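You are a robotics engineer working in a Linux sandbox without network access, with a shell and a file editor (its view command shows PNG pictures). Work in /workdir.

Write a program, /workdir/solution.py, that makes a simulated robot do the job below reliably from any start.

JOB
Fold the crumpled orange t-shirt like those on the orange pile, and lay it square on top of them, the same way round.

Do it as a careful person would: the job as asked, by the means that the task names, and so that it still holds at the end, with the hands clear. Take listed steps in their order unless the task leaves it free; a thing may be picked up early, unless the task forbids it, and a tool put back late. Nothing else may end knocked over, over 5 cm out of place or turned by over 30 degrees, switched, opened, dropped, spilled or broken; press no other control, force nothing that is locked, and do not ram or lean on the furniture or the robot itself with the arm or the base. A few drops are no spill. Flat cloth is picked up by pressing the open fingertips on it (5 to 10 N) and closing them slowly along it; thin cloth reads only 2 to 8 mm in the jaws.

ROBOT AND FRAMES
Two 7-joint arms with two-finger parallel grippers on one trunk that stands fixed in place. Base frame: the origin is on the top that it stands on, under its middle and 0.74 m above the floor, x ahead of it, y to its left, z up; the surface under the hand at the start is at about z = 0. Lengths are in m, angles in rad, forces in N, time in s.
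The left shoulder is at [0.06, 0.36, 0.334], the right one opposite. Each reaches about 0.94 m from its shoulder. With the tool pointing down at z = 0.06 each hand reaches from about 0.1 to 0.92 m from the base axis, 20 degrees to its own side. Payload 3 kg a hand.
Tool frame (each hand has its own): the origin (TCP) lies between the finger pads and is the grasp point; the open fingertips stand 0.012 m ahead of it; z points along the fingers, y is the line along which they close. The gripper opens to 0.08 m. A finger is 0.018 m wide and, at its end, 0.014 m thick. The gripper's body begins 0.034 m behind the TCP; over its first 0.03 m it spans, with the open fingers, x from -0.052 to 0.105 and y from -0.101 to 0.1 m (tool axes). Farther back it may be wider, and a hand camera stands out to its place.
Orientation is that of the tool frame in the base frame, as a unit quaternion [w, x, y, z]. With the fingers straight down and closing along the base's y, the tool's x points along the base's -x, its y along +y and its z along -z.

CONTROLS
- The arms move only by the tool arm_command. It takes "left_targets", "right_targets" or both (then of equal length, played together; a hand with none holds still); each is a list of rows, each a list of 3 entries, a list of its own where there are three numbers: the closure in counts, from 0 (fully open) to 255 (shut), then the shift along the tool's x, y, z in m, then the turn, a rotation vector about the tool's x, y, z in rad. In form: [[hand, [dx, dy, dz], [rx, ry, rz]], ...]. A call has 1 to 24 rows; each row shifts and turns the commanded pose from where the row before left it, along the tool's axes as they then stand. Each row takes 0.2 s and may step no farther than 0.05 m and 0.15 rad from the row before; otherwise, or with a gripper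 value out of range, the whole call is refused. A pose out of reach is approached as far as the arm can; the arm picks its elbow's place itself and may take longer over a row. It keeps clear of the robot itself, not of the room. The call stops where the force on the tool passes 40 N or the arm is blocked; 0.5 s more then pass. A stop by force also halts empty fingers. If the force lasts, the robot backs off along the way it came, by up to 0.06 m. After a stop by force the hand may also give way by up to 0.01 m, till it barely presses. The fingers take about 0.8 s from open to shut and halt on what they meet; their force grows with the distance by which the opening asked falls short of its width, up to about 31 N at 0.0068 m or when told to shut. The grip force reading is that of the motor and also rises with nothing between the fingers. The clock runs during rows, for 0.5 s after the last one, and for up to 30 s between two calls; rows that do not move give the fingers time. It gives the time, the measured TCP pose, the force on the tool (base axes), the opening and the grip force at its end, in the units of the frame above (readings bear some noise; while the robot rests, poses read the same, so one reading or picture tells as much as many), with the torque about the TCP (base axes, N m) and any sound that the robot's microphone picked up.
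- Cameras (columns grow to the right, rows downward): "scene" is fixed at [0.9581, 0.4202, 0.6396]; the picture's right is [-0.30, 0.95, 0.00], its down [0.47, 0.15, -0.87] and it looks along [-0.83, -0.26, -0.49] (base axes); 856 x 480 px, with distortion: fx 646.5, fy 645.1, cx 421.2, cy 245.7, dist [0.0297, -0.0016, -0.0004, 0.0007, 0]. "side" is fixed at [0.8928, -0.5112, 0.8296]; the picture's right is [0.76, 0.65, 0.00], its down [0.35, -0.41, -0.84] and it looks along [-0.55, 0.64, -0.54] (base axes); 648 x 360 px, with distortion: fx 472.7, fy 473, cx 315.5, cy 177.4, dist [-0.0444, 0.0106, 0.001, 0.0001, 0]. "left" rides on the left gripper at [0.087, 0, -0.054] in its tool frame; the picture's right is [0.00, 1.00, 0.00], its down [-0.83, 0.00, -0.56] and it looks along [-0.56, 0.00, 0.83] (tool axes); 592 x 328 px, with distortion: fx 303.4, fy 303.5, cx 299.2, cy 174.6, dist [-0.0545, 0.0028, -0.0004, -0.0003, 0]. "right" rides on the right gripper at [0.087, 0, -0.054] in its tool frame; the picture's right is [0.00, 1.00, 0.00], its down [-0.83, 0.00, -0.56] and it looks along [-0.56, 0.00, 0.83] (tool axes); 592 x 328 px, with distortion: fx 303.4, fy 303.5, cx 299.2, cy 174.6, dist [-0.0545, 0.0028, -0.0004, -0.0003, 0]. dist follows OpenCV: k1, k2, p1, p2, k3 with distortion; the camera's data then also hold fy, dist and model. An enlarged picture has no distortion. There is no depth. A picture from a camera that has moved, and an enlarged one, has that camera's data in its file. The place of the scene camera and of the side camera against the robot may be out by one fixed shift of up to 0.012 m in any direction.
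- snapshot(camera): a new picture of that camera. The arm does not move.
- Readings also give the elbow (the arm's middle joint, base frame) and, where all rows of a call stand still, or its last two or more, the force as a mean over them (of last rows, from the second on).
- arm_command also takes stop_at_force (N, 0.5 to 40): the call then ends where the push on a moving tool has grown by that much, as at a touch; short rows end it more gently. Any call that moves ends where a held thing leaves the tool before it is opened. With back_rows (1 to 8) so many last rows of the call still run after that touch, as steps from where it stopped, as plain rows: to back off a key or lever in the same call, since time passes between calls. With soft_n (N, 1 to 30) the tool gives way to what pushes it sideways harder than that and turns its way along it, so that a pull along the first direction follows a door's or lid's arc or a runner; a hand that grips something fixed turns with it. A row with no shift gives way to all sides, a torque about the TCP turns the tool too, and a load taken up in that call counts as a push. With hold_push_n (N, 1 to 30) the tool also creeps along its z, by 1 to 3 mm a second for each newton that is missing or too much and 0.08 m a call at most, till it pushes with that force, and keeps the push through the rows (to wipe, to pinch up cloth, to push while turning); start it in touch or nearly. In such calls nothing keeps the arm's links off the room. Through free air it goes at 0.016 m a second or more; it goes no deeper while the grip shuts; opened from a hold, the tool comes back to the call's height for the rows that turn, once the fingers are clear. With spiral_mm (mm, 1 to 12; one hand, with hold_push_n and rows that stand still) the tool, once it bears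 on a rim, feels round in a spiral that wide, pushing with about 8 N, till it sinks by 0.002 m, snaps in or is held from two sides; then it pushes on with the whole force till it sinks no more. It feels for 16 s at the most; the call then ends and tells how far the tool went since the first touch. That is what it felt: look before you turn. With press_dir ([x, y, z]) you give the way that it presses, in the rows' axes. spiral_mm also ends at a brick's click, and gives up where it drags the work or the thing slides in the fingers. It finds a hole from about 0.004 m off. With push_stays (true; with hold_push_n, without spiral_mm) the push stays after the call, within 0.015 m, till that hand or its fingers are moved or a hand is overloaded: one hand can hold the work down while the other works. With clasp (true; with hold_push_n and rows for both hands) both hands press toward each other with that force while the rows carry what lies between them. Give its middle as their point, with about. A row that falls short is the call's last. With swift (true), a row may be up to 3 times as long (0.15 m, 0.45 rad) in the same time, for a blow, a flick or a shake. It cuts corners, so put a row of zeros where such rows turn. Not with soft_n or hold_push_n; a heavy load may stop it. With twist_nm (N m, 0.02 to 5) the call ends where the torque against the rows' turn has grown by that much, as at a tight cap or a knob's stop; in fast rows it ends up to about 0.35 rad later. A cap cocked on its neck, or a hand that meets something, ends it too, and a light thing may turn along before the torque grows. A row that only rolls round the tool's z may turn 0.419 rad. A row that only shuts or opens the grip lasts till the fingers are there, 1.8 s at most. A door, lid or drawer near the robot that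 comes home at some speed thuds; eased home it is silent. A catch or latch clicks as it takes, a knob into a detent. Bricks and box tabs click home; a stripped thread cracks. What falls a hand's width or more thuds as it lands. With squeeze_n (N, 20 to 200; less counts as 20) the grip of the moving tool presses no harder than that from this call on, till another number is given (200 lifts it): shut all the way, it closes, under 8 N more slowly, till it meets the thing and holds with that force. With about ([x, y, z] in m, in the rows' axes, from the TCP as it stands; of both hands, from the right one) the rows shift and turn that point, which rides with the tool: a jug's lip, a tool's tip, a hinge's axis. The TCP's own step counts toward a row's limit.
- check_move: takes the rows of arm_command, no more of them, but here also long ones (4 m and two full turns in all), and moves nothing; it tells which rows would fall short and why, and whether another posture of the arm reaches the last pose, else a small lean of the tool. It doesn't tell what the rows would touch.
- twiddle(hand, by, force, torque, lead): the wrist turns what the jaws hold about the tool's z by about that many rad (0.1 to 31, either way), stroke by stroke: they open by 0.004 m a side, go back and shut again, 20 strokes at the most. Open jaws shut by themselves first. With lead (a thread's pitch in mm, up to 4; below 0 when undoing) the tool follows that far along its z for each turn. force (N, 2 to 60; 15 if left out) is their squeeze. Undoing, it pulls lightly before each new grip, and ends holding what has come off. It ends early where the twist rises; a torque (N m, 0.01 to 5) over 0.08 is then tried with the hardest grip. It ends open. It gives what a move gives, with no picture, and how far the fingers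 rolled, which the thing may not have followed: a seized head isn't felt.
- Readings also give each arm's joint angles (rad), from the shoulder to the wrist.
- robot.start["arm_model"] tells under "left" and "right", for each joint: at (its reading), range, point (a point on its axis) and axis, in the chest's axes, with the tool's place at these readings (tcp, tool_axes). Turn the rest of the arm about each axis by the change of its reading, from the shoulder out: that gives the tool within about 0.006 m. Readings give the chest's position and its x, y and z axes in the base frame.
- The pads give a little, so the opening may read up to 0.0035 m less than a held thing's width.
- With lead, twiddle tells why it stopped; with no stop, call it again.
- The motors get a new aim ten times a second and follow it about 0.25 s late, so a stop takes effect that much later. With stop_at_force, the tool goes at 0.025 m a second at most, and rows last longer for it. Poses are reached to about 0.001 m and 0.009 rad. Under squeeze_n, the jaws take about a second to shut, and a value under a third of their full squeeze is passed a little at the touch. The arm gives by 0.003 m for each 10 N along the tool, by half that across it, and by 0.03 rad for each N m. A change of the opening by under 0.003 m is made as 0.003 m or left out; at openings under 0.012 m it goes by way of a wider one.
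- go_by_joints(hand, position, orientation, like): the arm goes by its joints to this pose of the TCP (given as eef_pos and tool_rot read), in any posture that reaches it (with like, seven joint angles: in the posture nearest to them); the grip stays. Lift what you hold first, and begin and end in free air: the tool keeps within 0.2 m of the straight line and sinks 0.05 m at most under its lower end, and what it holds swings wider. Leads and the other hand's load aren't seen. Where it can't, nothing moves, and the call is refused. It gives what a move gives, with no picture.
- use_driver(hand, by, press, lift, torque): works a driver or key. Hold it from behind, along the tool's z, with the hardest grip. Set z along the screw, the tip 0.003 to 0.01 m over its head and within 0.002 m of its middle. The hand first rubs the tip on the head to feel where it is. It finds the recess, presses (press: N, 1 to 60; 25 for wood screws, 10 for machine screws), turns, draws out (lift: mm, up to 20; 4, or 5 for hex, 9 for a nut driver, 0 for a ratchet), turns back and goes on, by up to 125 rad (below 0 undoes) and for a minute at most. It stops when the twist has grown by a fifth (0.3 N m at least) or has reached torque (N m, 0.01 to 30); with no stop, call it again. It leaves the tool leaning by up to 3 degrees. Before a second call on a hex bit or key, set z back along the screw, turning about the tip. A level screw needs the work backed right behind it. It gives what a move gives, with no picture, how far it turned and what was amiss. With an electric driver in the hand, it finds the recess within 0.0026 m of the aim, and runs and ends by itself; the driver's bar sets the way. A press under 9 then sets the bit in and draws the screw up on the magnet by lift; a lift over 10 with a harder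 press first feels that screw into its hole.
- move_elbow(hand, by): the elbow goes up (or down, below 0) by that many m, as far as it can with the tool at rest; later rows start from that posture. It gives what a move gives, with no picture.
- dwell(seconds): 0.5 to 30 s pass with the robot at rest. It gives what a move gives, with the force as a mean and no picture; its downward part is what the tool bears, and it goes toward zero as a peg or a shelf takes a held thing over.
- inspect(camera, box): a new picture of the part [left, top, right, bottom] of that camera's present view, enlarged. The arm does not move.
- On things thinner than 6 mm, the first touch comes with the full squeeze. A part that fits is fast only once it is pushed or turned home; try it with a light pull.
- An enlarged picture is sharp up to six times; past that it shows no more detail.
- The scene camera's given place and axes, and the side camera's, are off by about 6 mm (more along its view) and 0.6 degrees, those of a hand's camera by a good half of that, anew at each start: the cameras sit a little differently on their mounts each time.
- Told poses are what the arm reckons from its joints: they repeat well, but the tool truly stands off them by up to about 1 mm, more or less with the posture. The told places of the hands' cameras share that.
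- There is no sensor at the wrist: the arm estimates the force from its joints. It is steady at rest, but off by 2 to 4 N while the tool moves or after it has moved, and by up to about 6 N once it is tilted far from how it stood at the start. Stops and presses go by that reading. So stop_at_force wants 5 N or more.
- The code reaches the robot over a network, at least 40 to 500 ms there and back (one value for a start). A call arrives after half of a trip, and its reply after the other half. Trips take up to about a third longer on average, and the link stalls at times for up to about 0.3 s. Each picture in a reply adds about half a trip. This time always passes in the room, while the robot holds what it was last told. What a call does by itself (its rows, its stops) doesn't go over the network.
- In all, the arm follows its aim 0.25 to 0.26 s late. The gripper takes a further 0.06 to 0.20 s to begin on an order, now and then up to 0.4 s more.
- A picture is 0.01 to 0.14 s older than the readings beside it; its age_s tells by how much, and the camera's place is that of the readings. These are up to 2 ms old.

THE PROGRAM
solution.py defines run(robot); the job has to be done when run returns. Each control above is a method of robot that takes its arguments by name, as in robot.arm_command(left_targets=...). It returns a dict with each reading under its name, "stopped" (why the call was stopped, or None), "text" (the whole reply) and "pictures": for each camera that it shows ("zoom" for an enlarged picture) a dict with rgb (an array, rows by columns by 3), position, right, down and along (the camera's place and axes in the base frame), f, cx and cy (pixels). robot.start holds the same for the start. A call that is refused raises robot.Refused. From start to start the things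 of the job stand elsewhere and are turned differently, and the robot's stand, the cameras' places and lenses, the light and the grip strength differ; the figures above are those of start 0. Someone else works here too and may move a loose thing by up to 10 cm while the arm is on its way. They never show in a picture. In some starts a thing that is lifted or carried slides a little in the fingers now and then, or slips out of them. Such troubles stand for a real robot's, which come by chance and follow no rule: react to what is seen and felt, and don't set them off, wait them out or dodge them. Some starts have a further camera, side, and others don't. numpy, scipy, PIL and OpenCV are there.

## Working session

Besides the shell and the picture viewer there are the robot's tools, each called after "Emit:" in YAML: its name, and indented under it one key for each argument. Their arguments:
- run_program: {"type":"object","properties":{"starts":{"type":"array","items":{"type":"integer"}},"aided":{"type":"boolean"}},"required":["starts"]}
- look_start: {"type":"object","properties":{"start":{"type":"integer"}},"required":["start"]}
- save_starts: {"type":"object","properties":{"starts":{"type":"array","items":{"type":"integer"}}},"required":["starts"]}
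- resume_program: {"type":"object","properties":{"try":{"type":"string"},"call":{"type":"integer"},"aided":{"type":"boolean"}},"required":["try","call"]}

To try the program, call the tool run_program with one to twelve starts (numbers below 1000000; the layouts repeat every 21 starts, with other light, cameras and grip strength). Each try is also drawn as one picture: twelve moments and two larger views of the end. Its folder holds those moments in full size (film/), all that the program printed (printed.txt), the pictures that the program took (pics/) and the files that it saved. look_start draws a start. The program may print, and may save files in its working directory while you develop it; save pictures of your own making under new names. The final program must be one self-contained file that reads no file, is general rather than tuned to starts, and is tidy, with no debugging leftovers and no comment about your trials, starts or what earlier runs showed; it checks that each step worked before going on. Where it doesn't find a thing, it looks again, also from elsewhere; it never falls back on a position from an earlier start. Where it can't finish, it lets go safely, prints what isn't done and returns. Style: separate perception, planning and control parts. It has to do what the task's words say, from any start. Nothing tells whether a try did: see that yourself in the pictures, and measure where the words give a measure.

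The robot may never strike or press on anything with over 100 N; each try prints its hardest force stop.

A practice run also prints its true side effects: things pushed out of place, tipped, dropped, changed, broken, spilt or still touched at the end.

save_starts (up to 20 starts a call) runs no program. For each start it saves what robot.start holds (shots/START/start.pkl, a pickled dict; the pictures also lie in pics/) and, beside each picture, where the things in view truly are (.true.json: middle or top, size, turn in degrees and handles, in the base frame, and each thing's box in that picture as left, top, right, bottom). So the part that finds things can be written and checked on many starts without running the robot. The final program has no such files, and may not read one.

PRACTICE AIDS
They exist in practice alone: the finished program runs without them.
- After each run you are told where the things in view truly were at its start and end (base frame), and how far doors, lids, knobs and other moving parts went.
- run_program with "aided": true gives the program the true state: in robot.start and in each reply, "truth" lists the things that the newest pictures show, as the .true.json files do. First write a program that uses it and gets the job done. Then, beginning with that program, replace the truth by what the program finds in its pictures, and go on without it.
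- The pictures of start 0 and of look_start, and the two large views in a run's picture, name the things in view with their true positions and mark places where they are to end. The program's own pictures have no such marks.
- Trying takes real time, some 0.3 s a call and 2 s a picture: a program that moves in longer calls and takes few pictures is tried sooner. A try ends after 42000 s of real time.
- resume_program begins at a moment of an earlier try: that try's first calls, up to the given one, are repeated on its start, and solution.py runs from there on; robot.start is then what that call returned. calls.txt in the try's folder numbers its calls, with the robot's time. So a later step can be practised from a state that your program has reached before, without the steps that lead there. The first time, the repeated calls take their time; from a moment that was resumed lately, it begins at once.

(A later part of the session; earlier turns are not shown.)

```bash
cd /workdir; cat src/c_plan.py | head -330
```

```text
# ======================================================================== planning

DOWN = np.diag([-1.0, 1.0, -1.0])
OPEN = 0.08
FIXED, PRESSING, LOOSE = (0, 0, 0), (0.35, 0.2, 0.03), (1.0, 0.6, 0.6)
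HOLDING, CARRYING = (0.3, 0.3, 0.3), (0.3, 0.5, 0.6)


def attitude(yaw, lean):
    """Tool axes for fingers that point down, turned by yaw and then tipped toward lean (x, y in rad)."""
    zero = np.zeros_like(yaw)
    tip = Rotation.from_rotvec(np.stack([lean[..., 1], -lean[..., 0], zero], -1).reshape(-1, 3))
    turn = Rotation.from_rotvec(np.stack([zero, zero, yaw], -1).reshape(-1, 3))
    return (tip * turn).as_matrix().reshape(np.shape(yaw) + (3, 3)) @ DOWN


def at(point, height):
    return np.array([point[0], point[1], height])


class Key:
    """A wanted pose on a hand's route: x, y, z, yaw and lean.

    Yaw, pitch and roll may give by about their slack where the arms need it, x and y by their play.
    The yaw of a key with a grasp counts from the yaw of that grasp, so that the cloth isn't wrung.
    """

    def __init__(self, position, yaw=0.0, lean=(0.0, 0.0), slack=LOOSE, grasp=None, play=0.0):
        self.wanted = np.array([*position, yaw, *lean], float)
        self.slack = np.array([play, play, 0, *slack], float)
        self.parent, self.inherited = grasp, np.array([0, 0, 0, 1, 0, 0])

    @property
    def position(self):
        return self.wanted[:3]

    def moved_to(self, position, yaw=0.0, lean=(0.0, 0.0), slack=FIXED, play=0.0):
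        """A key at another place, whose whole attitude counts from this one's."""
        key = Key(position, yaw, lean, slack, self, play)
        key.inherited = np.array([0, 0, 0, 1, 1, 1])
        return key

    def above(self, height, slack=FIXED, aslant=(0.0, 0.0)):
        return self.moved_to(self.position + height * at(aslant, 1), slack=slack)


class Detour(Key):
    """The middle of a stretch through free air, which may lie off the straight way."""

    def __init__(self):
        super().__init__((0, 0, 0))
        self.slack[:3] = 0.08


@dataclass
class Leg:
    """A straight stretch of a route. Hands without a key stay; ease starts and ends it gently."""
    stage: str
    keys: dict
    speed: float = 0.45
    opening: float = None
    ease: bool = False
    poses: dict = None


@dataclass
class Route:
    """Legs, one after the other. Where it is reversible, the jaws may take the cloth either way round."""
    legs: list = field(default_factory=list)
    reversible: bool = True
    cost: float = 0.0

    def add(self, *arguments, **options):
        self.legs.append(Leg(*arguments, **options))

    def travel(self, stage, keys, opening):
        self.add(stage, {side: Detour() for side in keys}, speed=0.6, opening=opening)
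        self.add(stage, keys, speed=0.6)

    def last(self, side):
        return [leg.keys[side] for leg in self.legs if side in leg.keys][-1]

    def stage(self, *names):
        return [leg for leg in self.legs if leg.stage in names]

    def narrow(self, by):
        """Brings the hands closer while they lay the cloth down and let go."""
        for leg in self.stage('lay', 'leave'):
            step = np.pad(unit((leg.poses['left'] - leg.poses['right'])[:2]) * by / 2, (0, 4))
            leg.poses = {side: pose - SIGN[side] * step for side, pose in leg.poses.items()}


class ArmModel:
    """Both arms: follows tool paths by least joint motion and tells where they would run into trouble."""
    HAND_BALLS = np.array([[0, 0, -0.25, 0.05], [0, 0, -0.185, 0.05], [0, 0, -0.12, 0.05],
                           *[[0, y, -0.066, 0.036] for y in (-0.072, -0.024, 0.024, 0.072)],
                           [0.05, 0, -0.07, 0.022], [0.088, 0, -0.056, 0.022], [-0.036, 0, -0.08, 0.02],
                           [0, -0.03, -0.01, 0.02], [0, 0.03, -0.01, 0.02]])
    HAND_CORNERS = np.array([*[[x, y, -0.034] for x in (-0.025, 0.025) for y in (-0.101, 0, 0.101)],
                             [0.105, 0, -0.04], [-0.052, 0, -0.045]])
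    MAST_BALLS = np.array([[-0.12 * z, 0, z] for z in np.arange(0.05, 0.8, 0.07)])
    ARM_RADII = np.array([0.095, 0.075] + [0.065] * 5 + [0.06] * 5 + [0.067] * 2)
    GAP = 0.035
    LENGTH = 0.708                          # from the shoulder to the wrist, nearly stretched
    WRIST = np.array([-0.088, 0.2104])      # outward and up from the TCP, with the fingers down

    def __init__(self, start):
        def part(name):
            return np.array([start['arm_model'][side][name] for side in SIDES], float)

        chest, axes = np.array(start['chest position']), np.array(start['chest axes'])
        points = chest + np.concatenate([part('point'), part('tcp')[:, None]], 1) @ axes
        self.shoulders, self.links = points[:, 0], np.diff(points, axis=1)
        self.rest, self.axes = part('at'), part('axis') @ axes
        self.tool = (part('tool_axes') @ axes).swapaxes(1, 2)
        self.cross = np.cross(np.eye(3), self.axes[..., None, :])
        self.low, self.high = part('range')[..., 0] + 0.14, part('range')[..., 1] - 0.12
        self.low[:, 3], self.low[:, 5] = 0.62, -0.1     # an arm stays bent and its wrist unflipped
        self.low[:, 6], self.high[:, 6] = self.low[:, 6] + 0.15, self.high[:, 6] - 0.15

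    def easy_yaw(self, side, position):
        """The yaw in the middle of the wrist's range."""
        return heading(position - self.shoulders[SIDES.index(side)]) - SIGN[side] * np.pi / 4

    def lacking_lean(self, side, pose):
        """The lean to add to a pose, away from the shoulder, that brings the wrist within the arm's length."""
        offset = pose[:3] - self.shoulders[SIDES.index(side)]
        outward, tilts = unit(offset[:2]), np.linspace(-0.8, 1.3, 43)
        wrists = [np.linalg.norm(offset[:2]), offset[2]] + turned(self.WRIST, tilts)
        least = tilts[np.maximum(np.linalg.norm(wrists, axis=1), self.LENGTH).argmin()]
        return outward * max(least - pose[4:] @ outward, 0)

    def pose_of(self, side, position, axes, joints):
        """A measured pose as position, yaw and lean; the last joint tells how far the wrist is wound."""
        lean = unit(axes[:2, 2]) * np.arccos(np.clip(-axes[2, 2], -1, 1))
        yaw = heading((attitude(0.0, lean) @ DOWN).T @ -axes[:, 0])
        wound = self.easy_yaw(side, position) + SIGN[side] * (joints[6] - (self.low + self.high)[0, 6] / 2)
        return np.array([*position, wound + wrapped(yaw - wound), *lean])

    def plain_posture(self, side, position, joints):
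        """Joint angles like the given ones, but with the elbow straight above the arm's line."""
        bearing = -SIGN[side] * heading(position - self.shoulders[SIDES.index(side)])
        return [bearing, joints[1], 0.0, joints[3], 0.0, joints[5], bearing]

    def _forward(self, joints):
        """The joints' places and then the TCP, the joints' axes, and the tool's axes."""
        angle = (joints - self.rest)[..., None, None]
        frames = np.eye(3) + np.sin(angle) * self.cross + (1 - np.cos(angle)) * (self.cross @ self.cross)
        for index in range(1, 7):
            frames[..., index, :, :] = frames[..., index - 1, :, :] @ frames[..., index, :, :]
        links = np.einsum('...ij,...j->...i', frames, self.links)
        points = self.shoulders[:, None] + np.cumsum(np.insert(links, 0, 0, axis=-2), -2)
        return points, np.einsum('...ij,...j->...i', frames, self.axes), frames[..., -1, :, :] @ self.tool

    def _track(self, joints, positions, tools):
        """The joint angles along paths given as (path, time, hand, ...)."""
        joints, history = np.broadcast_to(joints, (len(positions), 2, 7)), []
        for position, tool in zip(positions.swapaxes(0, 1), tools.swapaxes(0, 1)):
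            for _ in range(2):
                points, axes, now = self._forward(joints)
                error = np.concatenate([position - points[..., -1, :], np.cross(now, tool, axis=-2).sum(-1) / 2], -1)
                jacobian = np.concatenate([np.cross(axes, points[..., -1:, :] - points[..., :-1, :]), axes], -1)
                square = jacobian.swapaxes(-1, -2) @ jacobian + 6e-4 * np.eye(6)
                joints = joints + (jacobian @ np.linalg.solve(square, error[..., None]))[..., 0].clip(-0.5, 0.5)
            history.append(joints)
        return np.stack(history, 1)

    def _balls(self, points, axes):
        """Centres of the balls that cover each arm from its base to its wrist."""
        shoulder, upper, elbow, wrist = (points[..., index, :] for index in (0, 2, 3, 5))
        balls = [shoulder * [1, 1, 0.15], shoulder * [1, 1, 0.6]]
        balls += [shoulder + side * 0.055 * axes[..., 1, :] for side in (-1, 1)]
        balls += [shoulder + share * (upper - shoulder) for share in (0.35, 0.7, 1)]
        balls += [elbow + side * 0.05 * axes[..., 3, :] for side in (-1, 1)]
        balls += [elbow + share * (wrist - elbow) for share in (0.25, 0.5, 0.75)]
        balls += [wrist + side * 0.03 * axes[..., 5, :] for side in (-1, 1)]
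        return np.stack(balls, -2)

    def _stretch(self, positions, fingers):
        """The least distance from each shoulder to its wrist, which circles the fingers' line."""
        offset = positions - self.WRIST[1] * fingers - self.shoulders
        return np.hypot((offset * fingers).sum(-1), np.linalg.norm(np.cross(offset, fingers), axis=-1) + self.WRIST[0])

    def troubles(self, joints, poses, pile):
        """For paths (path, time, hand, pose): by how much each kind of margin is missed, 1 being little."""
        def excess(amounts):
            return np.linalg.norm(np.maximum(amounts, 0).reshape(poses.shape[:2] + (-1,)), axis=-1)

        def crowding(first, second, reach):
            squares = ((first ** 2).sum(-1)[..., None] + (second ** 2).sum(-1)[..., None, :]
                       - 2 * first @ second.swapaxes(-1, -2))
            return excess(reach + self.GAP - np.sqrt(np.maximum(squares, 0)))

        positions, tools = poses[..., :3], attitude(poses[..., 3], poses[..., 4:])
        joints = self._track(joints, positions, tools)
        points, axes, _ = self._forward(joints)
        hand, corners = (positions[..., None, :] + local[:, :3] @ tools.swapaxes(-1, -2)
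                         for local in (self.HAND_BALLS, self.HAND_CORNERS))
        arm, hand_radii = self._balls(points, axes), self.HAND_BALLS[:, 3]
        whole, radii = np.concatenate([arm, hand], -2), np.append(self.ARM_RADII, hand_radii)
        kinds = [excess(np.maximum(self.low - joints, joints - self.high)) / 0.03,
                 excess(self._stretch(positions, tools[..., 2]) - self.LENGTH) / 0.003,
                 crowding(whole[:, :, 0], whole[:, :, 1], radii[:, None] + radii) / 0.005,
                 crowding(hand, arm[..., :7, :], hand_radii[:, None] + self.ARM_RADII[:7] - 0.01) / 0.005,
                 crowding(whole, self.MAST_BALLS, radii[:, None] + 0.04) / 0.005,
                 excess(0.015 - corners[..., 2]) / 0.003]
        if pile is not None:
            above = corners[..., 2] - PILE_HEIGHT
            kinds.append(excess(0.015 - np.maximum(pile.distance(corners[..., :2]), above)) / 0.003)
            # Past the pile the room is unknown: nothing goes there low down or beside the shoulder.
            drift = 0.2 * np.maximum(self.shoulders[0, 0] - whole[..., 0], 0)
            past = whole[..., 1] + radii + drift - max(pile.centre[1] + 0.17, self.shoulders[0, 1] + 0.14)
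            unknown = np.maximum(0.12 - (whole[..., 2] - radii), 0.08 - (whole[..., 0] - radii))
            kinds.append(excess(np.minimum(past, unknown)) / 0.01)
        return np.stack(kinds, -1)


class RouteFitter:
    """Bends a route's keys so that both arms can follow it, clear of everything."""

    def __init__(self, model, route, poses, joints, pile):
        self.model, self.route, self.joints, self.pile = model, route, joints, pile
        self.keys, self.sides = [Key(pose[:3], pose[3], pose[4:], FIXED) for pose in poses], list(SIDES)
        self.index = [[0, 1]]
        for leg in route.legs:
            self.index.append([self._enter(side, leg.keys[side]) if side in leg.keys else before
                               for side, before in zip(SIDES, self.index[-1])])
        self.wanted = np.array([key.wanted for key in self.keys])
        self.slack = np.array([key.slack for key in self.keys])
        self.free = self.slack > 0
        self.starts = np.unique([self._first_guess(dict(zip(SIDES, flips)))
                                 for flips in ((0, 0), (0, 1), (1, 0), (1, 1))], axis=0)
        steps = abs(np.diff(self._corners(self._poses(self.starts)[1]), axis=1))
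        needed = np.maximum(np.linalg.norm(steps[..., :3], axis=-1) / 0.11, steps[..., 3] / 0.55).max((0, 2))
        self.times = np.concatenate([leg + np.arange(1, count + 1) / count
                                     for leg, count in enumerate(np.ceil(needed + 1e-6))])
        # Hands that start inside a margin may take the first legs to leave it.
        inside = model.troubles(joints, np.array(poses)[None, None], pile)[0]
        self.allowance = inside * np.clip(2 - self.times, 0, 1)[:, None]

    def _enter(self, side, key):
        if key not in self.keys:
            if key.parent:
                self._enter(side, key.parent)
            self.keys.append(key)
            self.sides.append(side)
        return self.keys.index(key)

    def _first_guess(self, flips):
        """The jaws can close either way round: the way that is easier for the wrist, or the other.

        Far from its shoulder a hand has to lean.
        """
        bends = np.zeros_like(self.wanted)
        for index, (key, side) in enumerate(zip(self.keys, self.sides)):
            if key.slack[3] and not key.parent and not isinstance(key, Detour):
                off = self.model.easy_yaw(side, key.position) - key.wanted[3]
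                rest = wrapped(2 * off) / 2 if self.route.reversible else wrapped(off)
                flip = flips[side] and self.route.reversible and any(other.parent is key for other in self.keys)
                bends[index, 3] = off - rest + flip * np.pi * np.sign(rest)
            if key.slack[4] and not isinstance(key, Detour):
                bends[index, 4:] = self.model.lacking_lean(side, self._poses(bends[self.free][None])[1][0, index])
        return bends[self.free]

    def _poses(self, unknowns):
        bends = np.zeros((len(unknowns),) + self.wanted.shape)
        bends[:, self.free] = unknowns
        poses = self.wanted + bends
        for index, key in enumerate(self.keys):
            if key.parent:
                poses[:, index] += key.inherited * poses[:, self.keys.index(key.parent)]
        return bends, poses

    def _corners(self, poses):
        """Both hands' poses at the start and at the end of each leg."""
        corners = poses[:, self.index]
        for leg, row in enumerate(self.index):
            for hand, index in enumerate(row):
                if isinstance(self.keys[index], Detour):
                    corners[:, leg, hand] += (corners[:, leg - 1, hand] + corners[:, leg + 1, hand]) / 2
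        return corners

    def _troubles(self, poses):
        corners, leg = self._corners(poses), np.ceil(self.times - 1e-9).astype(int)
        share = (leg - self.times)[:, None, None]
        paths = corners[:, leg] * (1 - share) + corners[:, leg - 1] * share
        return np.maximum(self.model.troubles(self.joints, paths, self.pile) - self.allowance, 0)

    def _residuals(self, unknowns):
        bends, poses = self._poses(unknowns.reshape(-1, unknowns.shape[-1]))
        bends[..., 3] = wrapped(2 * bends[..., 3]) / 2
        bends[..., 4:] = turned(bends[..., 4:], -poses[..., 3])
        values = np.hstack([bends[:, self.free] / self.slack[self.free], self._troubles(poses).reshape(len(poses), -1)])
        return values.reshape(unknowns.shape[:-1] + (-1,))

    def fit(self):
        """Sets the poses of the route's legs. Gives the route, or None if the arms can't follow it."""
        probe = np.tile([0.002] * 3 + [0.01] * 3, (len(self.keys), 1))[self.free]
        starts = self.starts[np.argsort((self._residuals(self.starts) ** 2).sum(-1))]
        results = []
        for start in starts[:3]:
            bends, cost = minimise(self._residuals, start[None], probe, rounds=14)
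            results.append((cost[0], self._poses(bends)[1]))
            if cost[0] < 6:
                break
        self.route.cost, poses = min(results, key=lambda result: result[0])
        for leg, corner in zip(self.route.legs, self._corners(poses)[0, 1:]):
            leg.poses = {side: pose for side, pose in zip(SIDES, corner) if side in leg.keys}
        return self.route if self._troubles(poses).max() < 2.5 else None


@dataclass
class Spot:
    """Where to pinch: the jaws close across the way inward, from that opening, on cloth that high."""
    point: np.ndarray
    inward: np.ndarray
    height: float = 0.0
    opening: float = 0.05
    lean: tuple = (0.0, 0.0)

    @classmethod
    def at_corner(cls, point, inward, opening=0.05):
        return cls(point + (opening / 2 - 0.003) * inward, inward, opening=opening)


@dataclass
class Hold:
    """A way to hang the shirt between the hands, with its measures."""
    span: float             # the hands' distance, with the cloth taut
    depth: float            # how far the cloth hangs below them
```

```bash
cd /workdir; cat src/c_plan.py | tail -n +331
```

```text
    breadth: float          # how far it reaches to either side of their middle
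    nearest: float          # the hands' least distance while they lift it


BY_DIAGONAL = Hold(0.55, 0.30, 0.30, 0.0)
BY_SLEEVES = Hold(0.47, 0.353, 0.27, 0.3)
BY_HEM = Hold(0.312, 0.455, 0.25, 0.272)


@dataclass
class Course:
    """The hands' middle lays the cloth down from start to end; the left hand goes on its left (1) or right (-1).

    At the end the fingers lean back along it by the pitch.
    """
    start: np.ndarray
    end: np.ndarray
    handed: int = 1
    pitch: float = 0.28

    @property
    def way(self):
        return unit(self.end - self.start)


class Planner:
    """Draws up the routes of the job's moves, in a work area beside the pile."""
    HANG_HEIGHT = 0.62
    TRAIL_HEIGHT = 0.27
    TRAIL_LINE = 0.42
    RELEASE_HEIGHT = 0.02
    GRIP_OUT = 0.075                # from the strip's middle to each hand
    TAUT = 1.03                     # the hands part by so much to keep the fold straight
    FIRST_ON_PILE, LAST_ON_PILE = -0.115, 0.092     # the hands' way, from the pile's middle
    NEAREST, FARTHEST = 0.195, 0.937    # their limits there: ahead of the base, and from the right shoulder

    def __init__(self, pile, table):
        self.pile = pile
        self.left_edge = pile.centre[1] - 0.125
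        inside = np.array([self.TRAIL_LINE, self.left_edge - 0.28])
        self.far_edge = inside[0] + table.reach(inside, AHEAD, 0.3)
        self.right_edge = inside[1] - table.reach(inside, -LEFTWARD, 0.12)
        self.middle = np.array([self.TRAIL_LINE, min(0.0, inside[1])])

    # ---- looking

    @staticmethod
    def look_keys(shift=0.0):
        return {side: Key((0.363, SIGN[side] * 0.2 + shift, 0.64), 0.0, (-0.35, 0.0), FIXED) for side in SIDES}

    def pile_keys(self):
        """The left hand's camera looks straight down on the pile."""
        return {'left': Key(at(self.pile.centre + 0.06 * AHEAD, 0.5), 0.0, (-0.6, 0.0), FIXED),
                'right': self.look_keys()['right']}

    @staticmethod
    def aside_key(side):
        """Out of the other hand's way, looking at the work area."""
        return Key((0.42, SIGN[side] * 0.38, 0.58), 0.0, (-0.3, -SIGN[side] * 0.4), (0.1, 0.1, 0.1), play=0.02)

    @classmethod
    def to_look(cls, poses, goals):
        route = Route()
        low = {side: Key(pose[:3], pose[3], pose[4:], FIXED) for side, pose in poses.items() if pose[2] < 0.15}
        if low:
            cls._let_go(route, low)
        route.travel('return', goals, OPEN)
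        return route

    # ---- taking and letting go

    @staticmethod
    def _reach(route, spots):
        """Down to the spots from above. Gives the grasps."""
        grasps = {side: Key(at(spot.point, spot.height + 0.021), heading(spot.inward), spot.lean, PRESSING)
                  for side, spot in spots.items()}
        route.travel('reach', {side: key.above(0.1, HOLDING) for side, key in grasps.items()},
                     max(spot.opening for spot in spots.values()))
        route.add('reach', {side: key.above(0.03) for side, key in grasps.items()}, speed=0.35)
        route.add('reach', grasps, speed=0.15)
        return grasps

    @staticmethod
    def _let_go(route, ends, aslant=(0.0, 0.0)):
        route.add('leave', ends, opening=0.035)
        route.add('leave', {side: key.above(0.04, FIXED, aslant) for side, key in ends.items()}, speed=0.2)
        route.add('leave', {side: key.above(0.13, LOOSE, aslant) for side, key in ends.items()})

    @classmethod
    def _finish(cls, route):
        """The hands let go, rise clear of the cloth and go back to look."""
        cls._let_go(route, route.legs[-1].keys)
        route.travel('return', cls.look_keys(), OPEN)
        return route

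    def put_down(self, poses, holding, share):
        """The hands lower what they hold, so far toward the work area's middle; a free hand gets out of the way."""
        route = Route()
        now = {side: Key(pose[:3], pose[3], pose[4:], FIXED) for side, pose in poses.items()}
        for side in set(SIDES) - set(holding):
            route.add('lay', {side: now[side].above(0.08, LOOSE)})
            route.travel('lay', {side: self.aside_key(side)}, OPEN)
        shift = share * (self.middle - np.mean([poses[side][:2] for side in holding], axis=0))
        for height in (max(poses[side][2] for side in holding), 0.07):
            route.add('lay', {side: Key(at(poses[side][:2] + shift, height), grasp=now[side]) for side in holding},
                      speed=0.25)
        return route

    # ---- spreading

    def fetch(self, spot):
        """The left hand lifts the cloth off the pile and lays it on the work area."""
        route = Route()
        route.add('reach', {'right': self.aside_key('right')}, speed=0.6)
        grasp = self._reach(route, {'left': spot})['left']
        for stage, point, height in (('lift', (spot.point + [0.5, spot.point[1]]) / 2, 0.5),
                                     ('lay', self.middle + 0.2 * LEFTWARD, 0.42),
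                                     ('lay', self.middle - 0.1 * LEFTWARD, 0.06)):
            route.add(stage, {'left': Key(at(point, height), grasp=grasp)}, speed=0.3)
        return self._finish(route)

    def trail(self, spot):
        """The right hand hangs the cloth up and drags it to the right, so that its lowest point trails."""
        route = Route()
        route.add('reach', {'left': self.aside_key('left')}, speed=0.6)
        grasp = self._reach(route, {'right': spot})['right']
        start = np.array([self.TRAIL_LINE, min(0.12, self.left_edge - 0.15)])
        end = np.array([self.TRAIL_LINE, max(start[1] - 0.56, self.right_edge + 0.07)])
        turn = wrapped(2 * (np.pi / 2 - heading(spot.inward))) / 2
        route.add('lift', {'right': Key(at((2 * spot.point + start) / 3, 0.33), turn / 2, grasp=grasp)})
        route.add('lift', {'right': Key(at(start, self.HANG_HEIGHT), turn, grasp=grasp)}, speed=0.3, ease=True)
        drop = np.array([self.TRAIL_LINE, max(end[1], self.right_edge + 0.11)])
        for stage, point, height in (('lay', (start + end) / 2, self.TRAIL_HEIGHT + 0.04),
                                     ('lay', end, self.TRAIL_HEIGHT), ('leave', drop, 0.06)):
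            route.add(stage, {'right': Key(at(point, height), turn, grasp=grasp)}, speed=0.35)
        self._let_go(route, {'right': route.last('right')})
        return route

    def course_ahead(self, hold):
        y = min(0.0, self.left_edge - hold.breadth)
        end = min(0.31 + hold.depth, 0.69, self.far_edge - 0.035)
        return Course(np.array([end - hold.depth - 0.045, y]), np.array([end, y]))

    def course_back(self, hold):
        y = min(0.0, self.left_edge - hold.breadth)
        end = min(0.32, self.far_edge - 0.025 - hold.depth)
        return Course(np.array([end + hold.depth + 0.045, y]), np.array([end, y]), handed=-1, pitch=-0.4)

    def courses_across(self, hold):
        """To the right and to the left, with the left hand on the course's right."""
        x, left = min(0.42, self.far_edge - hold.breadth), min(0.24, self.left_edge - 0.035)
        ends = np.array([[x, left], [x, left - hold.depth - 0.05]])
        return [Course(*ends, handed=-1), Course(*ends[::-1], handed=-1)]

    def courses(self, hold, handed):
        """Where to lay the shirt down so that it falls face up, with its wearer's left (1) or right (-1)
        in the left hand. Once it is face up, the edge of its hem can only turn under, where it does no harm.
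        """
        if hold is BY_HEM:
            return [self.course_ahead(hold)] if handed > 0 else self.courses_across(hold)
        return [self.course_back(hold) if handed > 0 else self.course_ahead(hold)]

    def spread(self, spots, places, hold, course):
        """Both hands hang the cloth up by two points and lay it down, dragging it straight.

        A hand without a spot holds its point already. The route has the cloth taut from its laying on.
        """
        route = Route()
        grasps = self._reach(route, spots)
        points = {side: spots[side].point if side in spots else places[side][:2] for side in SIDES}
        between, line = (points['left'] + points['right']) / 2, points['left'] - points['right']
        last_line = wrapped(heading(course.way) + (course.handed - 1) * np.pi / 2) + np.pi / 2
        swing = last_line - (np.pi / 2 + wrapped(heading(line) - np.pi / 2))

        def yaw(side, share):
            """Turned so far toward the yaw at which the pleat in the jaws points at the other hand."""
            if side not in spots:
                return last_line
            return share * (swing + wrapped(2 * (heading(line) - heading(spots[side].inward))) / 2)

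        def keys(point, z, pitch=0.0, span=hold.span, share=1.0, toe=0.0, slack=HOLDING, play=0.0):
            half = direction(last_line - (1 - share) * swing) * span / 2
            return {side: Key(at(point + SIGN[side] * half, z), yaw(side, share) - SIGN[side] * course.handed * toe,
                              -course.way * pitch, slack, grasps.get(side), play) for side in SIDES}

        slack_span = np.clip(np.linalg.norm(line), hold.nearest, hold.span - 0.04)
        top = np.clip(course.start, [0.32, -0.2], [0.5, 0.1])
        first_height = max([0.55 * hold.depth] + [places[side][2] for side in SIDES if side not in spots])
        route.add('lift', keys(0.6 * between + 0.4 * top, first_height, span=slack_span, share=0.4,
                               slack=LOOSE, play=0.015), speed=0.35)
        route.add('lift', keys(top, hold.depth + 0.07, span=slack_span, slack=LOOSE), speed=0.35)
        taut = keys(top, hold.depth + 0.07)
        route.add('stretch', {side: route.last(side).moved_to(taut[side].position) for side in SIDES}, speed=0.2)
        route.add('lay', keys(course.start, hold.depth + 0.03, slack=LOOSE), speed=0.2, ease=True)
        route.add('lay', keys(course.end - 0.06 * course.way, 0.07, course.pitch), speed=0.3)
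        release_height = self.RELEASE_HEIGHT + 0.04 * max(abs(course.pitch) - 0.25, 0)
        route.add('lay', keys(course.end, release_height, course.pitch, toe=0.4), speed=0.15)
        return self._finish(route)

    # ---- folding

    def tuck(self, spots, outward):
        """Both hands lift the line of a fold till the side hangs free, and lay it back with the side underneath."""
        route = Route()
        grasps = self._reach(route, spots)
        middle = np.mean([spot.point for spot in spots.values()], axis=0)
        for stage, inward, height, lean, speed in (
                ('lift', 0.09, 0.11, 0.0, 0.25), ('lift', 0.17, 0.215, 0.0, 0.25), ('lay', 0.10, 0.10, 0.15, 0.2),
                ('lay', 0.04, 0.05, 0.3, 0.2), ('lay', -0.01, 0.022, 0.3, 0.15)):
            route.add(stage, {side: grasps[side].moved_to(
                at(spot.point - outward * inward + 0.002 * unit(spot.point - middle), height),
                lean=-outward * lean, slack=HOLDING) for side, spot in spots.items()}, speed=speed)
        return self._finish(route)

    def last_on_pile(self, short, across=0.0):
        """Where a hand's way onto the pile ends; short of the fold's place, higher and a little to the right."""
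        return at(self.pile.point(self.LAST_ON_PILE - short, across - 0.7 * short),
                  PILE_HEIGHT + np.sqrt(0.035 ** 2 + 0.27 * short))

    def shortfall(self, right_shoulder, grip_out):
        """How far short of the fold's place the right hand runs out of reach."""
        shorts = np.arange(0, 0.06, 0.002)
        ends = np.array([self.last_on_pile(short, -grip_out) for short in shorts])
        return shorts[np.maximum(np.linalg.norm(ends - right_shoulder, axis=1), self.FARTHEST).argmin()]

    def onto_pile(self, spots, middle, late, short):
        """Both hands lift the strip by its middle, so that it hangs double, and lay it on the pile from its collar end.

        Where the arms are crowded, the ends touch down so much too late. Where the right hand has to let go
        so much too soon, the left one finishes alone.
        """
        route = Route(reversible=False)
        grasps = self._reach(route, spots)
        turn = wrapped(self.pile.angle + np.pi / 2 - heading(spots['left'].point - spots['right'].point))

        def keys(position, turn=turn, pitch=0.0):
            lean = -direction(self.pile.angle) * pitch
            return {side: Key(position + at(self.TAUT * turned(spot.point - middle, turn), 0), turn,
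                              turned(np.array(spot.lean), turn) + lean, CARRYING, grasps[side])
                    for side, spot in spots.items()}

        start = self.pile.point(self.FIRST_ON_PILE, 0)
        start = self.pile.point(self.FIRST_ON_PILE + max(self.NEAREST - start[0], 0) + late, 0.3 * short)
        before, clear = np.array([max(start[0] + 0.03, 0.32), start[1] - 0.03]), PILE_HEIGHT + 0.285
        route.add('lift', keys(at(middle, 0.13), turn=0.0), speed=0.15)
        route.add('lift', keys(at(middle, clear), turn=0.0), speed=0.2)
        route.add('lay', keys(at(before, clear), pitch=0.2), speed=0.17, ease=True)
        route.add('lay', keys(at(start, clear - 0.02), pitch=0.6), speed=0.09, ease=True)
        route.add('lay', keys(at(start, clear - 0.065), pitch=0.6), speed=0.1)
        route.add('lay', keys(at(self.pile.point(self.LAST_ON_PILE - 0.06, -0.3 * short), PILE_HEIGHT + 0.08 + short),
                              pitch=0.35), speed=0.2)
        ends = keys(self.last_on_pile(0), pitch=0.3)
        if short:
            early = {'left': keys(self.last_on_pile(0, -short) + [0, 0, short / 2], pitch=0.3)['left'],
                     'right': keys(self.last_on_pile(short), pitch=0.3)['right']}
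            route.add('lay', early, speed=0.12)
            self._let_go(route, {'right': early['right']}, aslant=-LEFTWARD)
            del ends['right']
        route.add('leave' if short else 'lay', ends, speed=0.12)
        self._let_go(route, ends)
        route.add('return', {'right': Key(at(self.middle + 0.1 * LEFTWARD, 0.4))})
        route.travel('return', self.pile_keys(), OPEN)
        return route


def corner_pairs(shirt):
    """The corners by which to lay the shirt down, best first: those for both hands, the hold, and
    whether the wearer's left (1) or right (-1) is in the left hand.

    Laid by its hem it falls flat. Laid by its sleeves it shows both corners of its hem.
    """
    rated = []
    for name, hold, detour in (('hem', BY_HEM, 0), ('sleeve', BY_SLEEVES, 7)):
        corners = {sign: shirt.corner(name, sign) for sign in (1, -1)}
        doubt = corners[1].doubt + corners[-1].doubt
        for sign in (1, -1):
            line = corners[sign].point - corners[-sign].point
            swing = wrapped(np.pi / 2 - heading(line))
            if doubt < 10 + detour and abs(swing) < 2.1 and np.linalg.norm(line) > 0.15:
                handed = sign * shirt.left
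                rated.append((doubt + detour + swing ** 2 - 1.5 * handed,
                              {'left': corners[sign], 'right': corners[-sign]}, hold, handed))
    return [entry[1:] for entry in sorted(rated, key=lambda entry: entry[0])]
```

```bash
cd /workdir; cat src/e_job.py; cat dev/debug.py
```

```text
# ======================================================================== the job

FOLD_LINES = (0.100, 0.091)     # from the shirt's middle to a side's fold, at the hem and at the shoulder
STRIP = np.array([LENGTH - 0.025, 0.195])
FOLD_BELOW_COLLAR = 0.238
TRAIL_SAG = 0.16                # trailing cloth is so much longer than it reaches along the table
OVERHANG, PRINT_OFF = 0.022, 0.025


class Job:
    MOST_MOVES = 60
    MOST_MISHAPS = 8            # one after the other
    MOST_LAYS = 5               # without hanging the shirt up anew
    LAST_RESTART, LAST_MOVE = 900, 1300     # by the robot's clock

    def __init__(self, robot):
        self.hands = Hands(robot)
        self.planner = self.pile = self.pile_print = self.table = None
        self.lays = self.times_face_up = self.times_fetched = 0
        self.last_held = []
        self.laid_by_sleeves = self.taken_to_pile = False

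    # ---- looking

    def look(self, goals, cameras=SIDES):
        if any(abs(self.hands.aim[side] - goals[side].wanted).max() > 0.01 for side in SIDES):
            route = Planner.to_look(self.hands.aim, goals)
            self.hands.follow(route.legs if self.hands.fit(route, self.pile) else route.stage('leave'))
        for side in SIDES:
            self.hands.settle(side, goals[side].wanted)
        return View(self.hands.pictures(cameras))

    def note_pile(self, pile, pile_print):
        self.pile, self.pile_print = pile, pile_print
        self.planner = Planner(pile, self.table)

    def survey(self):
        """Finds the pile and the shirt beside it, looking from other places too if need be.

        Gives the shirt, or None if there is only the pile.
        """
        for shift in (0.0, 0.12, -0.12):
            view = self.look(Planner.look_keys(shift))
            pile = find_pile(view, self.pile)
            self.table = self.table or view.table()
            found = (pile or self.pile) and find_shirt(view, pile[0] if pile else self.pile)
            if pile and (found or not self.pile):
                self.note_pile(*pile)
            if found:
                return found
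        if not self.pile:
            raise Mishap('the pile is not to be seen')
        return None

    def face_up_shirt(self):
        garment = self.survey()
        if not garment or garment.print_share < 0.5:
            raise Mishap('the print no longer shows')
        return garment

    # ---- moving

    def first_fit(self, routes):
        for route in routes:
            if self.hands.fit(route, self.pile):
                return route
        raise Mishap('the arms cannot follow the route')

    def best_fit(self, routes):
        fitted = [route for route in routes if self.hands.fit(route, self.pile)]
        if not fitted:
            raise Mishap('the arms cannot follow the route')
        return min(fitted, key=lambda route: route.cost)

    def take(self, route, sides, force=7):
        """Reaches for the cloth, pinches it and lifts it."""
        self.hands.follow(route.stage('reach'))
        self.last_held = [self.hands.places[side][:2] for side in sides]
        self.hands.pinch(sides, force)
        self.hands.follow(route.stage('lift'))
        self.hands.require_hold(sides)

    def carry(self, route, sides=SIDES, force=7):
        """Follows a route from the pinch to its end."""
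        self.take(route, sides, force)
        if route.stage('stretch'):
            short = self.hands.stretch(route.stage('stretch'))
            if short > 0.12:
                raise Mishap('the cloth hangs bunched between the hands')
            route.narrow(short)
        self.hands.follow(route.stage('lay'))
        self.last_held = [key.position[:2] for key in route.stage('lay')[-1].keys.values()]
        self.hands.require_hold(route.stage('lay')[-1].keys)
        self.hands.follow(route.stage('leave', 'return'))

    def recover(self):
        """Puts down what the hands hold."""
        holding = [side for side in SIDES if self.hands.holds(side)]
        if holding and max(self.hands.places[side][2] for side in holding) > 0.09:
            for share in (1.0, 0.5, 0.0):
                route = self.planner.put_down(self.hands.aim, holding, share)
                if self.hands.fit(route, self.pile):
                    return self.hands.follow(route.legs)

    # ---- spreading the shirt

    def outer_spots(self, region):
        """Spots at the tips of a heap, the best first. Those that have just been held, to no avail, come last."""
        tips = []
        for tip, _ in sorted(map(region.tip, direction(np.arange(12) * np.pi / 6)), key=lambda found: -found[1]):
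            if self.table.distance(tip) < -0.02 and all(np.linalg.norm(tip - other) > 0.06 for other in tips):
                tips.append(tip)
        tips.sort(key=lambda tip: any(np.linalg.norm(tip - point) < 0.09 for point in self.last_held))
        return [Spot.at_corner(tip, region.inward(tip)) for tip in tips]

    def fetch(self, spots):
        self.carry(self.first_fit(map(self.planner.fetch, spots)), ['left'])

    def fetch_from_pile(self):
        self.times_fetched, self.times_face_up = self.times_fetched + 1, 0
        along = (-0.05, 0.0, 0.05)[self.times_fetched % 3]
        self.fetch(Spot(self.pile.point(along, 0), way, PILE_HEIGHT + 0.008) for way in (AHEAD, LEFTWARD))

    def trail(self, route):
        """Hangs the shirt up and trails it. Gives a spot at the trailing end and its distance from the hand."""
        self.take(route, ['right'])
        self.hands.follow(route.stage('lay'))
        self.hands.require_hold(['right'])
        garment = find_shirt(View(self.hands.pictures(['left'])), self.pile)
        if not garment:
            raise Mishap('the trailing cloth is not to be seen')
        end = garment.tip(LEFTWARD)[0]
        length = np.linalg.norm(self.hands.places['right'][:2] - end) + TRAIL_SAG
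        return Spot.at_corner(end, garment.inward(end), opening=0.04), length

    def untangle(self, region):
        """Whatever it hangs from, the lowest point of a shirt is a corner. Twice over, that gives
        two corners far apart, by which it is laid down with a single crease.
        """
        spots = self.outer_spots(region)
        self.lays = 0
        route = next((route for route in map(self.planner.trail, spots) if self.hands.fit(route, self.pile)), None)
        if not route:
            return self.fetch(spots)
        for enough in (0.52, 0.46, 0.45, 0.43, 0.0):
            spot, length = self.trail(route)
            if length > enough:
                break
            self.hands.follow(route.stage('leave'))
            route = self.first_fit([self.planner.trail(spot)])
        course = self.planner.course_ahead(BY_DIAGONAL)
        route = self.planner.spread({'left': spot}, self.hands.places, BY_DIAGONAL, course)
        self.carry(self.first_fit([route]), ['left'])

    def lay_again(self, shirt):
        """Lays the shirt down by the best pair of its corners that can be taken. Tells whether there was one."""
        if self.lays >= self.MOST_LAYS or not shirt.open and shirt.misfit > 0.011:
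            return False
        for corners, hold, handed in corner_pairs(shirt):
            spots = {side: Spot.at_corner(corner.point, corner.inward) for side, corner in corners.items()}
            for course in self.planner.courses(hold, handed):
                route = self.planner.spread(spots, self.hands.places, hold, course)
                if self.hands.fit(route, self.pile):
                    self.lays += 1
                    self.carry(route)
                    self.laid_by_sleeves = hold is BY_SLEEVES
                    return True
        return False

    # ---- folding it

    def ready_to_fold(self, shirt):
        """Whether it lies flat, face up and turned like the pile.

        A pleat that outlasts being laid by the hem calls for hanging it up anew; each time, more is put up with.
        """
        askew = abs(wrapped(heading(-shirt.up) - self.pile.angle))
        if not (shirt.open and shirt.garment.print_share > 0.5 and askew < 0.6):
            return False
        self.lays = self.MOST_LAYS
        self.times_face_up += 1
        return shirt.unevenness() < min(0.008 + 0.01 * self.times_face_up, 0.04)

    def tuck(self, region, collar, up, outward):
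        """Tucks one side under."""
        hem, shoulder = collar - 0.37 * up + FOLD_LINES[0] * outward, collar - 0.12 * up + FOLD_LINES[1] * outward
        to_hem = min(region.reach(hem, -up, 0.01) - 0.014, self.table.reach(hem, -up, 0.03) - 0.02)
        spots = [Spot(hem - up * to_hem, up), Spot(shoulder + up * (region.reach(shoulder, up, 0.01) - 0.02), up)]
        self.carry(self.best_fit(self.planner.tuck(dict(zip(order, spots)), outward) for order in (SIDES, SIDES[::-1])))

    def tuck_sides(self, shirt):
        """Tucks both sides under, a second time if need be. Gives the strip, its box and its collar."""
        garment, across = shirt.garment, turned(shirt.up, np.pi / 2)
        collar, hem = find_collar(garment, shirt.up), shirt.point(0, 0.1)
        hem = hem + across * (garment.reach(hem, across, 0.03) - garment.reach(hem, -across, 0.03)) / 2
        up = unit(collar - hem)
        for outward in turned(up, np.array([np.pi / 2, -np.pi / 2])):
            for _ in range(2):
                self.tuck(garment, collar, up, outward)
                garment = self.face_up_shirt()
                collar = find_collar(garment, up)
                if ((garment.outline - collar) @ outward).max() < max(FOLD_LINES) + 0.03:
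                    break
        box = Box.around(garment.points, square_heading(garment.points, heading(up)), trim=0.03)
        if (abs(box.size - STRIP) > [0.045, 0.025]).any() or box.distance(garment.outline).max() > 0.025:
            raise Mishap(f'with its sides tucked under, the shirt measures {box.size[0]:.3f} by {box.size[1]:.3f} m')
        return garment, box, collar

    def place(self, region, strip, collar):
        """Folds the strip in half on its way onto the pile. The wide, firm pinch takes the tucked sides too."""
        pile = find_pile(self.look(self.planner.pile_keys(), ['left']), self.pile)
        if pile:
            self.note_pile(*pile)
        up = direction(strip.angle)
        middle = strip.centre + up * ((collar - strip.centre) @ up - FOLD_BELOW_COLLAR)
        shoulder = self.hands.model.shoulders[1]
        far = self.planner.shortfall(shoulder, Planner.GRIP_OUT) > 0
        spots = {}
        for side in SIDES:
            inward, stretched = turned(up, SIGN[side] * np.pi / 2), far and side == 'right'
            out = min(Planner.GRIP_OUT + 0.012 * stretched, region.reach(middle, -inward, 0.03) - 0.014)
            spots[side] = Spot(middle - out * inward, inward, 0.003, OPEN, (0.4 if stretched else 0.2) * inward)
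        short = self.planner.shortfall(shoulder, Planner.TAUT * np.linalg.norm(spots['right'].point - middle))
        concessions = (0, 0), (0.01, 0), (0, 0.006), (0.02, 0), (0.01, 0.012), (0.035, 0), (0.03, 0.025)
        routes = (self.planner.onto_pile(spots, middle, late, short + more) for late, more in concessions)
        self.taken_to_pile = True
        self.carry(self.first_fit(routes), force=10)

    def check_pile(self):
        """What is amiss with the shirt on the pile, or None."""
        overhang, print_off = misplacement(self.look(self.planner.pile_keys(), ['left']), self.pile, self.pile_print)
        if overhang > OVERHANG or print_off > PRINT_OFF:
            return f'on the pile it sticks out by {overhang:.3f} m and its print is off by {print_off:.3f} m'
        return None

    # ---- the whole

    def advance(self):
        """Makes the next move that the shirt's state calls for. Tells whether it is on the pile now."""
        garment, laid_by_sleeves, self.laid_by_sleeves = self.survey(), self.laid_by_sleeves, False
        if not garment:
            if not self.taken_to_pile:
                raise Mishap('the shirt is not to be seen')
            return True
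        shirt = Shirt(garment, laid_by_sleeves) if garment.area > 0.45 * SHIRT.area else None
        if shirt and not laid_by_sleeves and self.ready_to_fold(shirt):
            self.place(*self.tuck_sides(shirt))
            return True
        if not (shirt and self.lay_again(shirt)):
            self.untangle(garment)
        return False

    def let_go(self):
        try:
            self.recover()
            self.look(Planner.look_keys())
        except Mishap as mishap:
            print('The hands did not get back to rest:', mishap)

    def run(self):
        problem, mishaps = 'it does not come to lie flat', 0
        for _ in range(self.MOST_MOVES):
            try:
                self.recover()
                if self.advance():
                    problem = self.check_pile()
                    if not problem:
                        print('The shirt lies folded on its pile.')
                        return
                    if self.hands.state['clock'] > self.LAST_RESTART:
                        break
                    print('Starting over:', problem)
                    self.fetch_from_pile()
                mishaps = 0
            except Mishap as mishap:
                problem, mishaps = mishap, mishaps + 1
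                print('Setback:', mishap)
            if mishaps >= self.MOST_MISHAPS or self.hands.state['clock'] > self.LAST_MOVE:
                break
        self.let_go()
        print('Not done: the shirt does not lie neatly folded on its pile;', problem)


def run(robot):
    Job(robot).run()


# ---- development only
import time as _time, pickle as _pickle
_LOG = open('log.txt', 'w', buffering=1)
def log(*a): print(*a, file=_LOG)
def _r(v, n=3): return np.round(np.asarray(v, float), n).tolist()
def _wrap(cls, name, show=None):
    old = getattr(cls, name)
    def new(self, *a, **k):
        t = _time.process_time()
        if cls is Job: log('>>', name, 't=%.1f' % self.hands.state['clock'])
        out = old(self, *a, **k)
        if show: log('  ', name, show(self, out, a, k), 'cpu %.1f' % (_time.process_time() - t))
        return out
    setattr(cls, name, new)
def _sent(self, out, a, k):
    s = self.state; T = s.get('truth', []); T = T if isinstance(T, list) else T.get('things', [])
    t = [{k: v for k, v in t.items() if k in ('own_corners', 'neck', 'top_z')} for t in T if t['name'] == 'orange t-shirt']
    return '%d rows t=%.1f real=%.0f %s %s' % (len(a[0]), s['clock'], _time.time() - _T0, 'ok' if out else 'SHORT ' + str(s['stopped'])[:90], k) + ''.join(
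        '\n        %s p=%s F=%s w=%.4f q=%s' % (h[0], _r(s[h + '_eef_pos']), _r(s[h + '_wrist_force'], 1), s[h + '_width'], _r(s[h + '_joint angles'], 1)) for h in SIDES if h in a[0][0]) + ('\n        %s' % t if t and _TRUTH else '')
_troubles = RouteFitter._troubles
def _kept(self, poses):
    self.last = _troubles(self, poses); return self.last
RouteFitter._troubles = _kept
def _fit(self, out, a, k):
    tr = self.last[0]
    return '%s cost %.1f worst %s at leg %.1f' % ('ok' if out else 'NONE', self.route.cost, _r(tr.max(0), 1), self.times[tr.max(1).argmax()])
_T0 = _time.time(); _TRUTH = True; _LIMIT = 14000; _ONCE = False; _RESTART = False; _FILM = True
_wrap(Hands, '_send', _sent); _wrap(RouteFitter, 'fit', _fit)
_wrap(Hands, 'stretch', lambda s, o, a, k: 'short by %.3f' % o)
_wrap(Job, 'trail', lambda s, o, a, k: 'length %.3f tail %s' % (o[1], _r(o[0].point)))
_wrap(Shirt, '__init__', lambda s, o, a, k: 'area %.2f open %d misfit %.1f uneven %.0f left %d teal %.2f lie %s %s' % (s.garment.area / SHIRT.area, s.open, s.misfit * 1e3, s.unevenness() * 1e3, s.left, s.garment.print_share, _r(s.lie, 2), [(n[0], g, _r(c.point), _r(c.doubt, 1)) for n in ('hem', 'sleeve') for g in (1, -1) for c in [s.corner(n, g)]]))
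_wrap(Job, 'survey', lambda s, o, a, k: 'area %.2f' % (o.area / SHIRT.area) if o else 'nothing')
_note = Job.note_pile
def _noted(s, *a):
    _note(s, *a); log('   pile %s %.1f %s print %s' % (_r(s.pile.centre), np.degrees(s.pile.angle), _r(s.pile.size), _r(s.pile_print)))
Job.note_pile = _noted
for _n in ('untangle', 'lay_again', 'place', 'fetch'): _wrap(Job, _n)
_wrap(Job, 'tuck', lambda s, o, a, k: 'middle %s up %s' % (_r(a[1]), _r(a[2])))
_wrap(Job, 'tuck_sides', lambda s, o, a, k: 'strip %s %.1f %s out %.3f widths %s' % (_r(o[1].centre), np.degrees(o[1].angle), _r(o[1].size), o[1].distance(o[0].outline).max(),
      [[int(1e3 * o[0].reach(o[1].point(x, 0), direction(o[1].angle + g * np.pi / 2), 0.01)) for g in (-1, 1)] for x in (-.2, -.1, 0, .1, .18)]))
_wrap(Planner, 'spread', lambda s, o, a, k: '%s %s %s' % ({h: _r(p.point) for h, p in a[0].items()}, a[2].span, _r([a[3].start, a[3].end], 2)))
_wrap(Planner, 'onto_pile', lambda s, o, a, k: '%s %s' % ({h: _r(p.point) for h, p in a[0].items()}, _r(a[2:])))
_misplacement = misplacement
def misplacement(view, pile, pile_print):
    for region in view.garments(PILE_HEIGHT + 0.015):
        teal = region.teal
        if region.distance(pile.centre) < 0:
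            p = turned(region.points - pile.centre, -pile.angle)
            log('   TOP edges out (near, right, far, left)', _r(np.r_[-p.min(0), p.max(0)] - np.tile(pile.size / 2, 2)), 'print', _r(teal.mean(0) - pile_print) if len(teal) else None, len(teal) * CELL ** 2)
    return _misplacement(view, pile, pile_print)
_advance = Job.advance
def _limited(self):
    if _time.time() - _T0 > _LIMIT: raise SystemExit
    if hasattr(self, 'forced'):
        self.forced += 1
        if self.forced > 1 and self.laid_by_sleeves is not None and getattr(self, 'untangled', 0):
            g = self.survey(); g and Shirt(g, False); raise SystemExit
    return _advance(self)
Job.advance = _limited
def zoom(robot, point, half=0.17):
    for camera in ('scene', 'side'):
        try:
            if camera not in _CAMS: _CAMS[camera] = robot.start.get('pictures', {}).get(camera) or robot.snapshot(camera=camera)['pictures'][camera]
            p = _CAMS[camera]; u, v = project(p, np.array(point, float)); s = p['f'] * half / np.linalg.norm(np.array(point) - p['position']); H, W = p['rgb'].shape[:2]
            robot.inspect(camera=camera, box=[int(max(u - s, 0)), int(max(v - s * .65, 0)), int(min(u + s, W - 1)), int(min(v + s * .65, H - 1))])
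        except Exception as e: log('zoom failed', str(e)[:60])
_CAMS = {}
_check = Job.check_pile
def _checked(self):
    out = _check(self); log('   check', out)
    if _FILM: zoom(self.hands.robot, at(self.pile.centre, 0.05), 0.22)
    if out and _ONCE: print('check:', out); raise SystemExit
    if _RESTART:
        print('check:', out); self.forced = 0
        return 'forced'
    return out
Job.check_pile = _checked
_untangle = Job.untangle
def _untangled(self, *a):
    _untangle(self, *a)
    if hasattr(self, 'forced'): self.untangled = 1
Job.untangle = _untangled
def pat_route(self):
    route = Route(); first = None
    for along, across in ((0.045, -0.07), (0.045, 0.07), (-0.03, 0.07), (-0.03, -0.07)):
        point = self.pile.point(along, across)
        low = Key(at(point, PILE_HEIGHT + 0.029), 0.0 if first else self.pile.angle + np.pi / 2, slack=PRESSING, grasp=first)
        high = low.above(0.055)
        if first: route.add('pat', {'left': high}, speed=0.35)
        else: route.travel('pat', {'left': high}, OPEN)
        first = first or low
        route.add('pat', {'left': low}, speed=0.12)
        route.add('pat', {'left': low})
        route.add('pat', {'left': high}, speed=0.2)
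    route.travel('return', self.pile_keys(), OPEN)
    return route
_check2 = Job.check_pile
def _patted(self):
    out = _check2(self)
    route = pat_route(self.planner)
    if self.hands.fit(route, self.pile):
        log('>> pat')
        legs = route.legs
        for a, b in ((0, 4), (4, 8), (8, 12), (12, 16), (16, 99)): self.hands.follow(legs[a:b])
        out = _check2(self)
    print('check:', out); raise SystemExit
Job.check_pile = _patted
_run = run
def run(robot):
    try: _run(robot)
    except SystemExit: print('stopped early')
```

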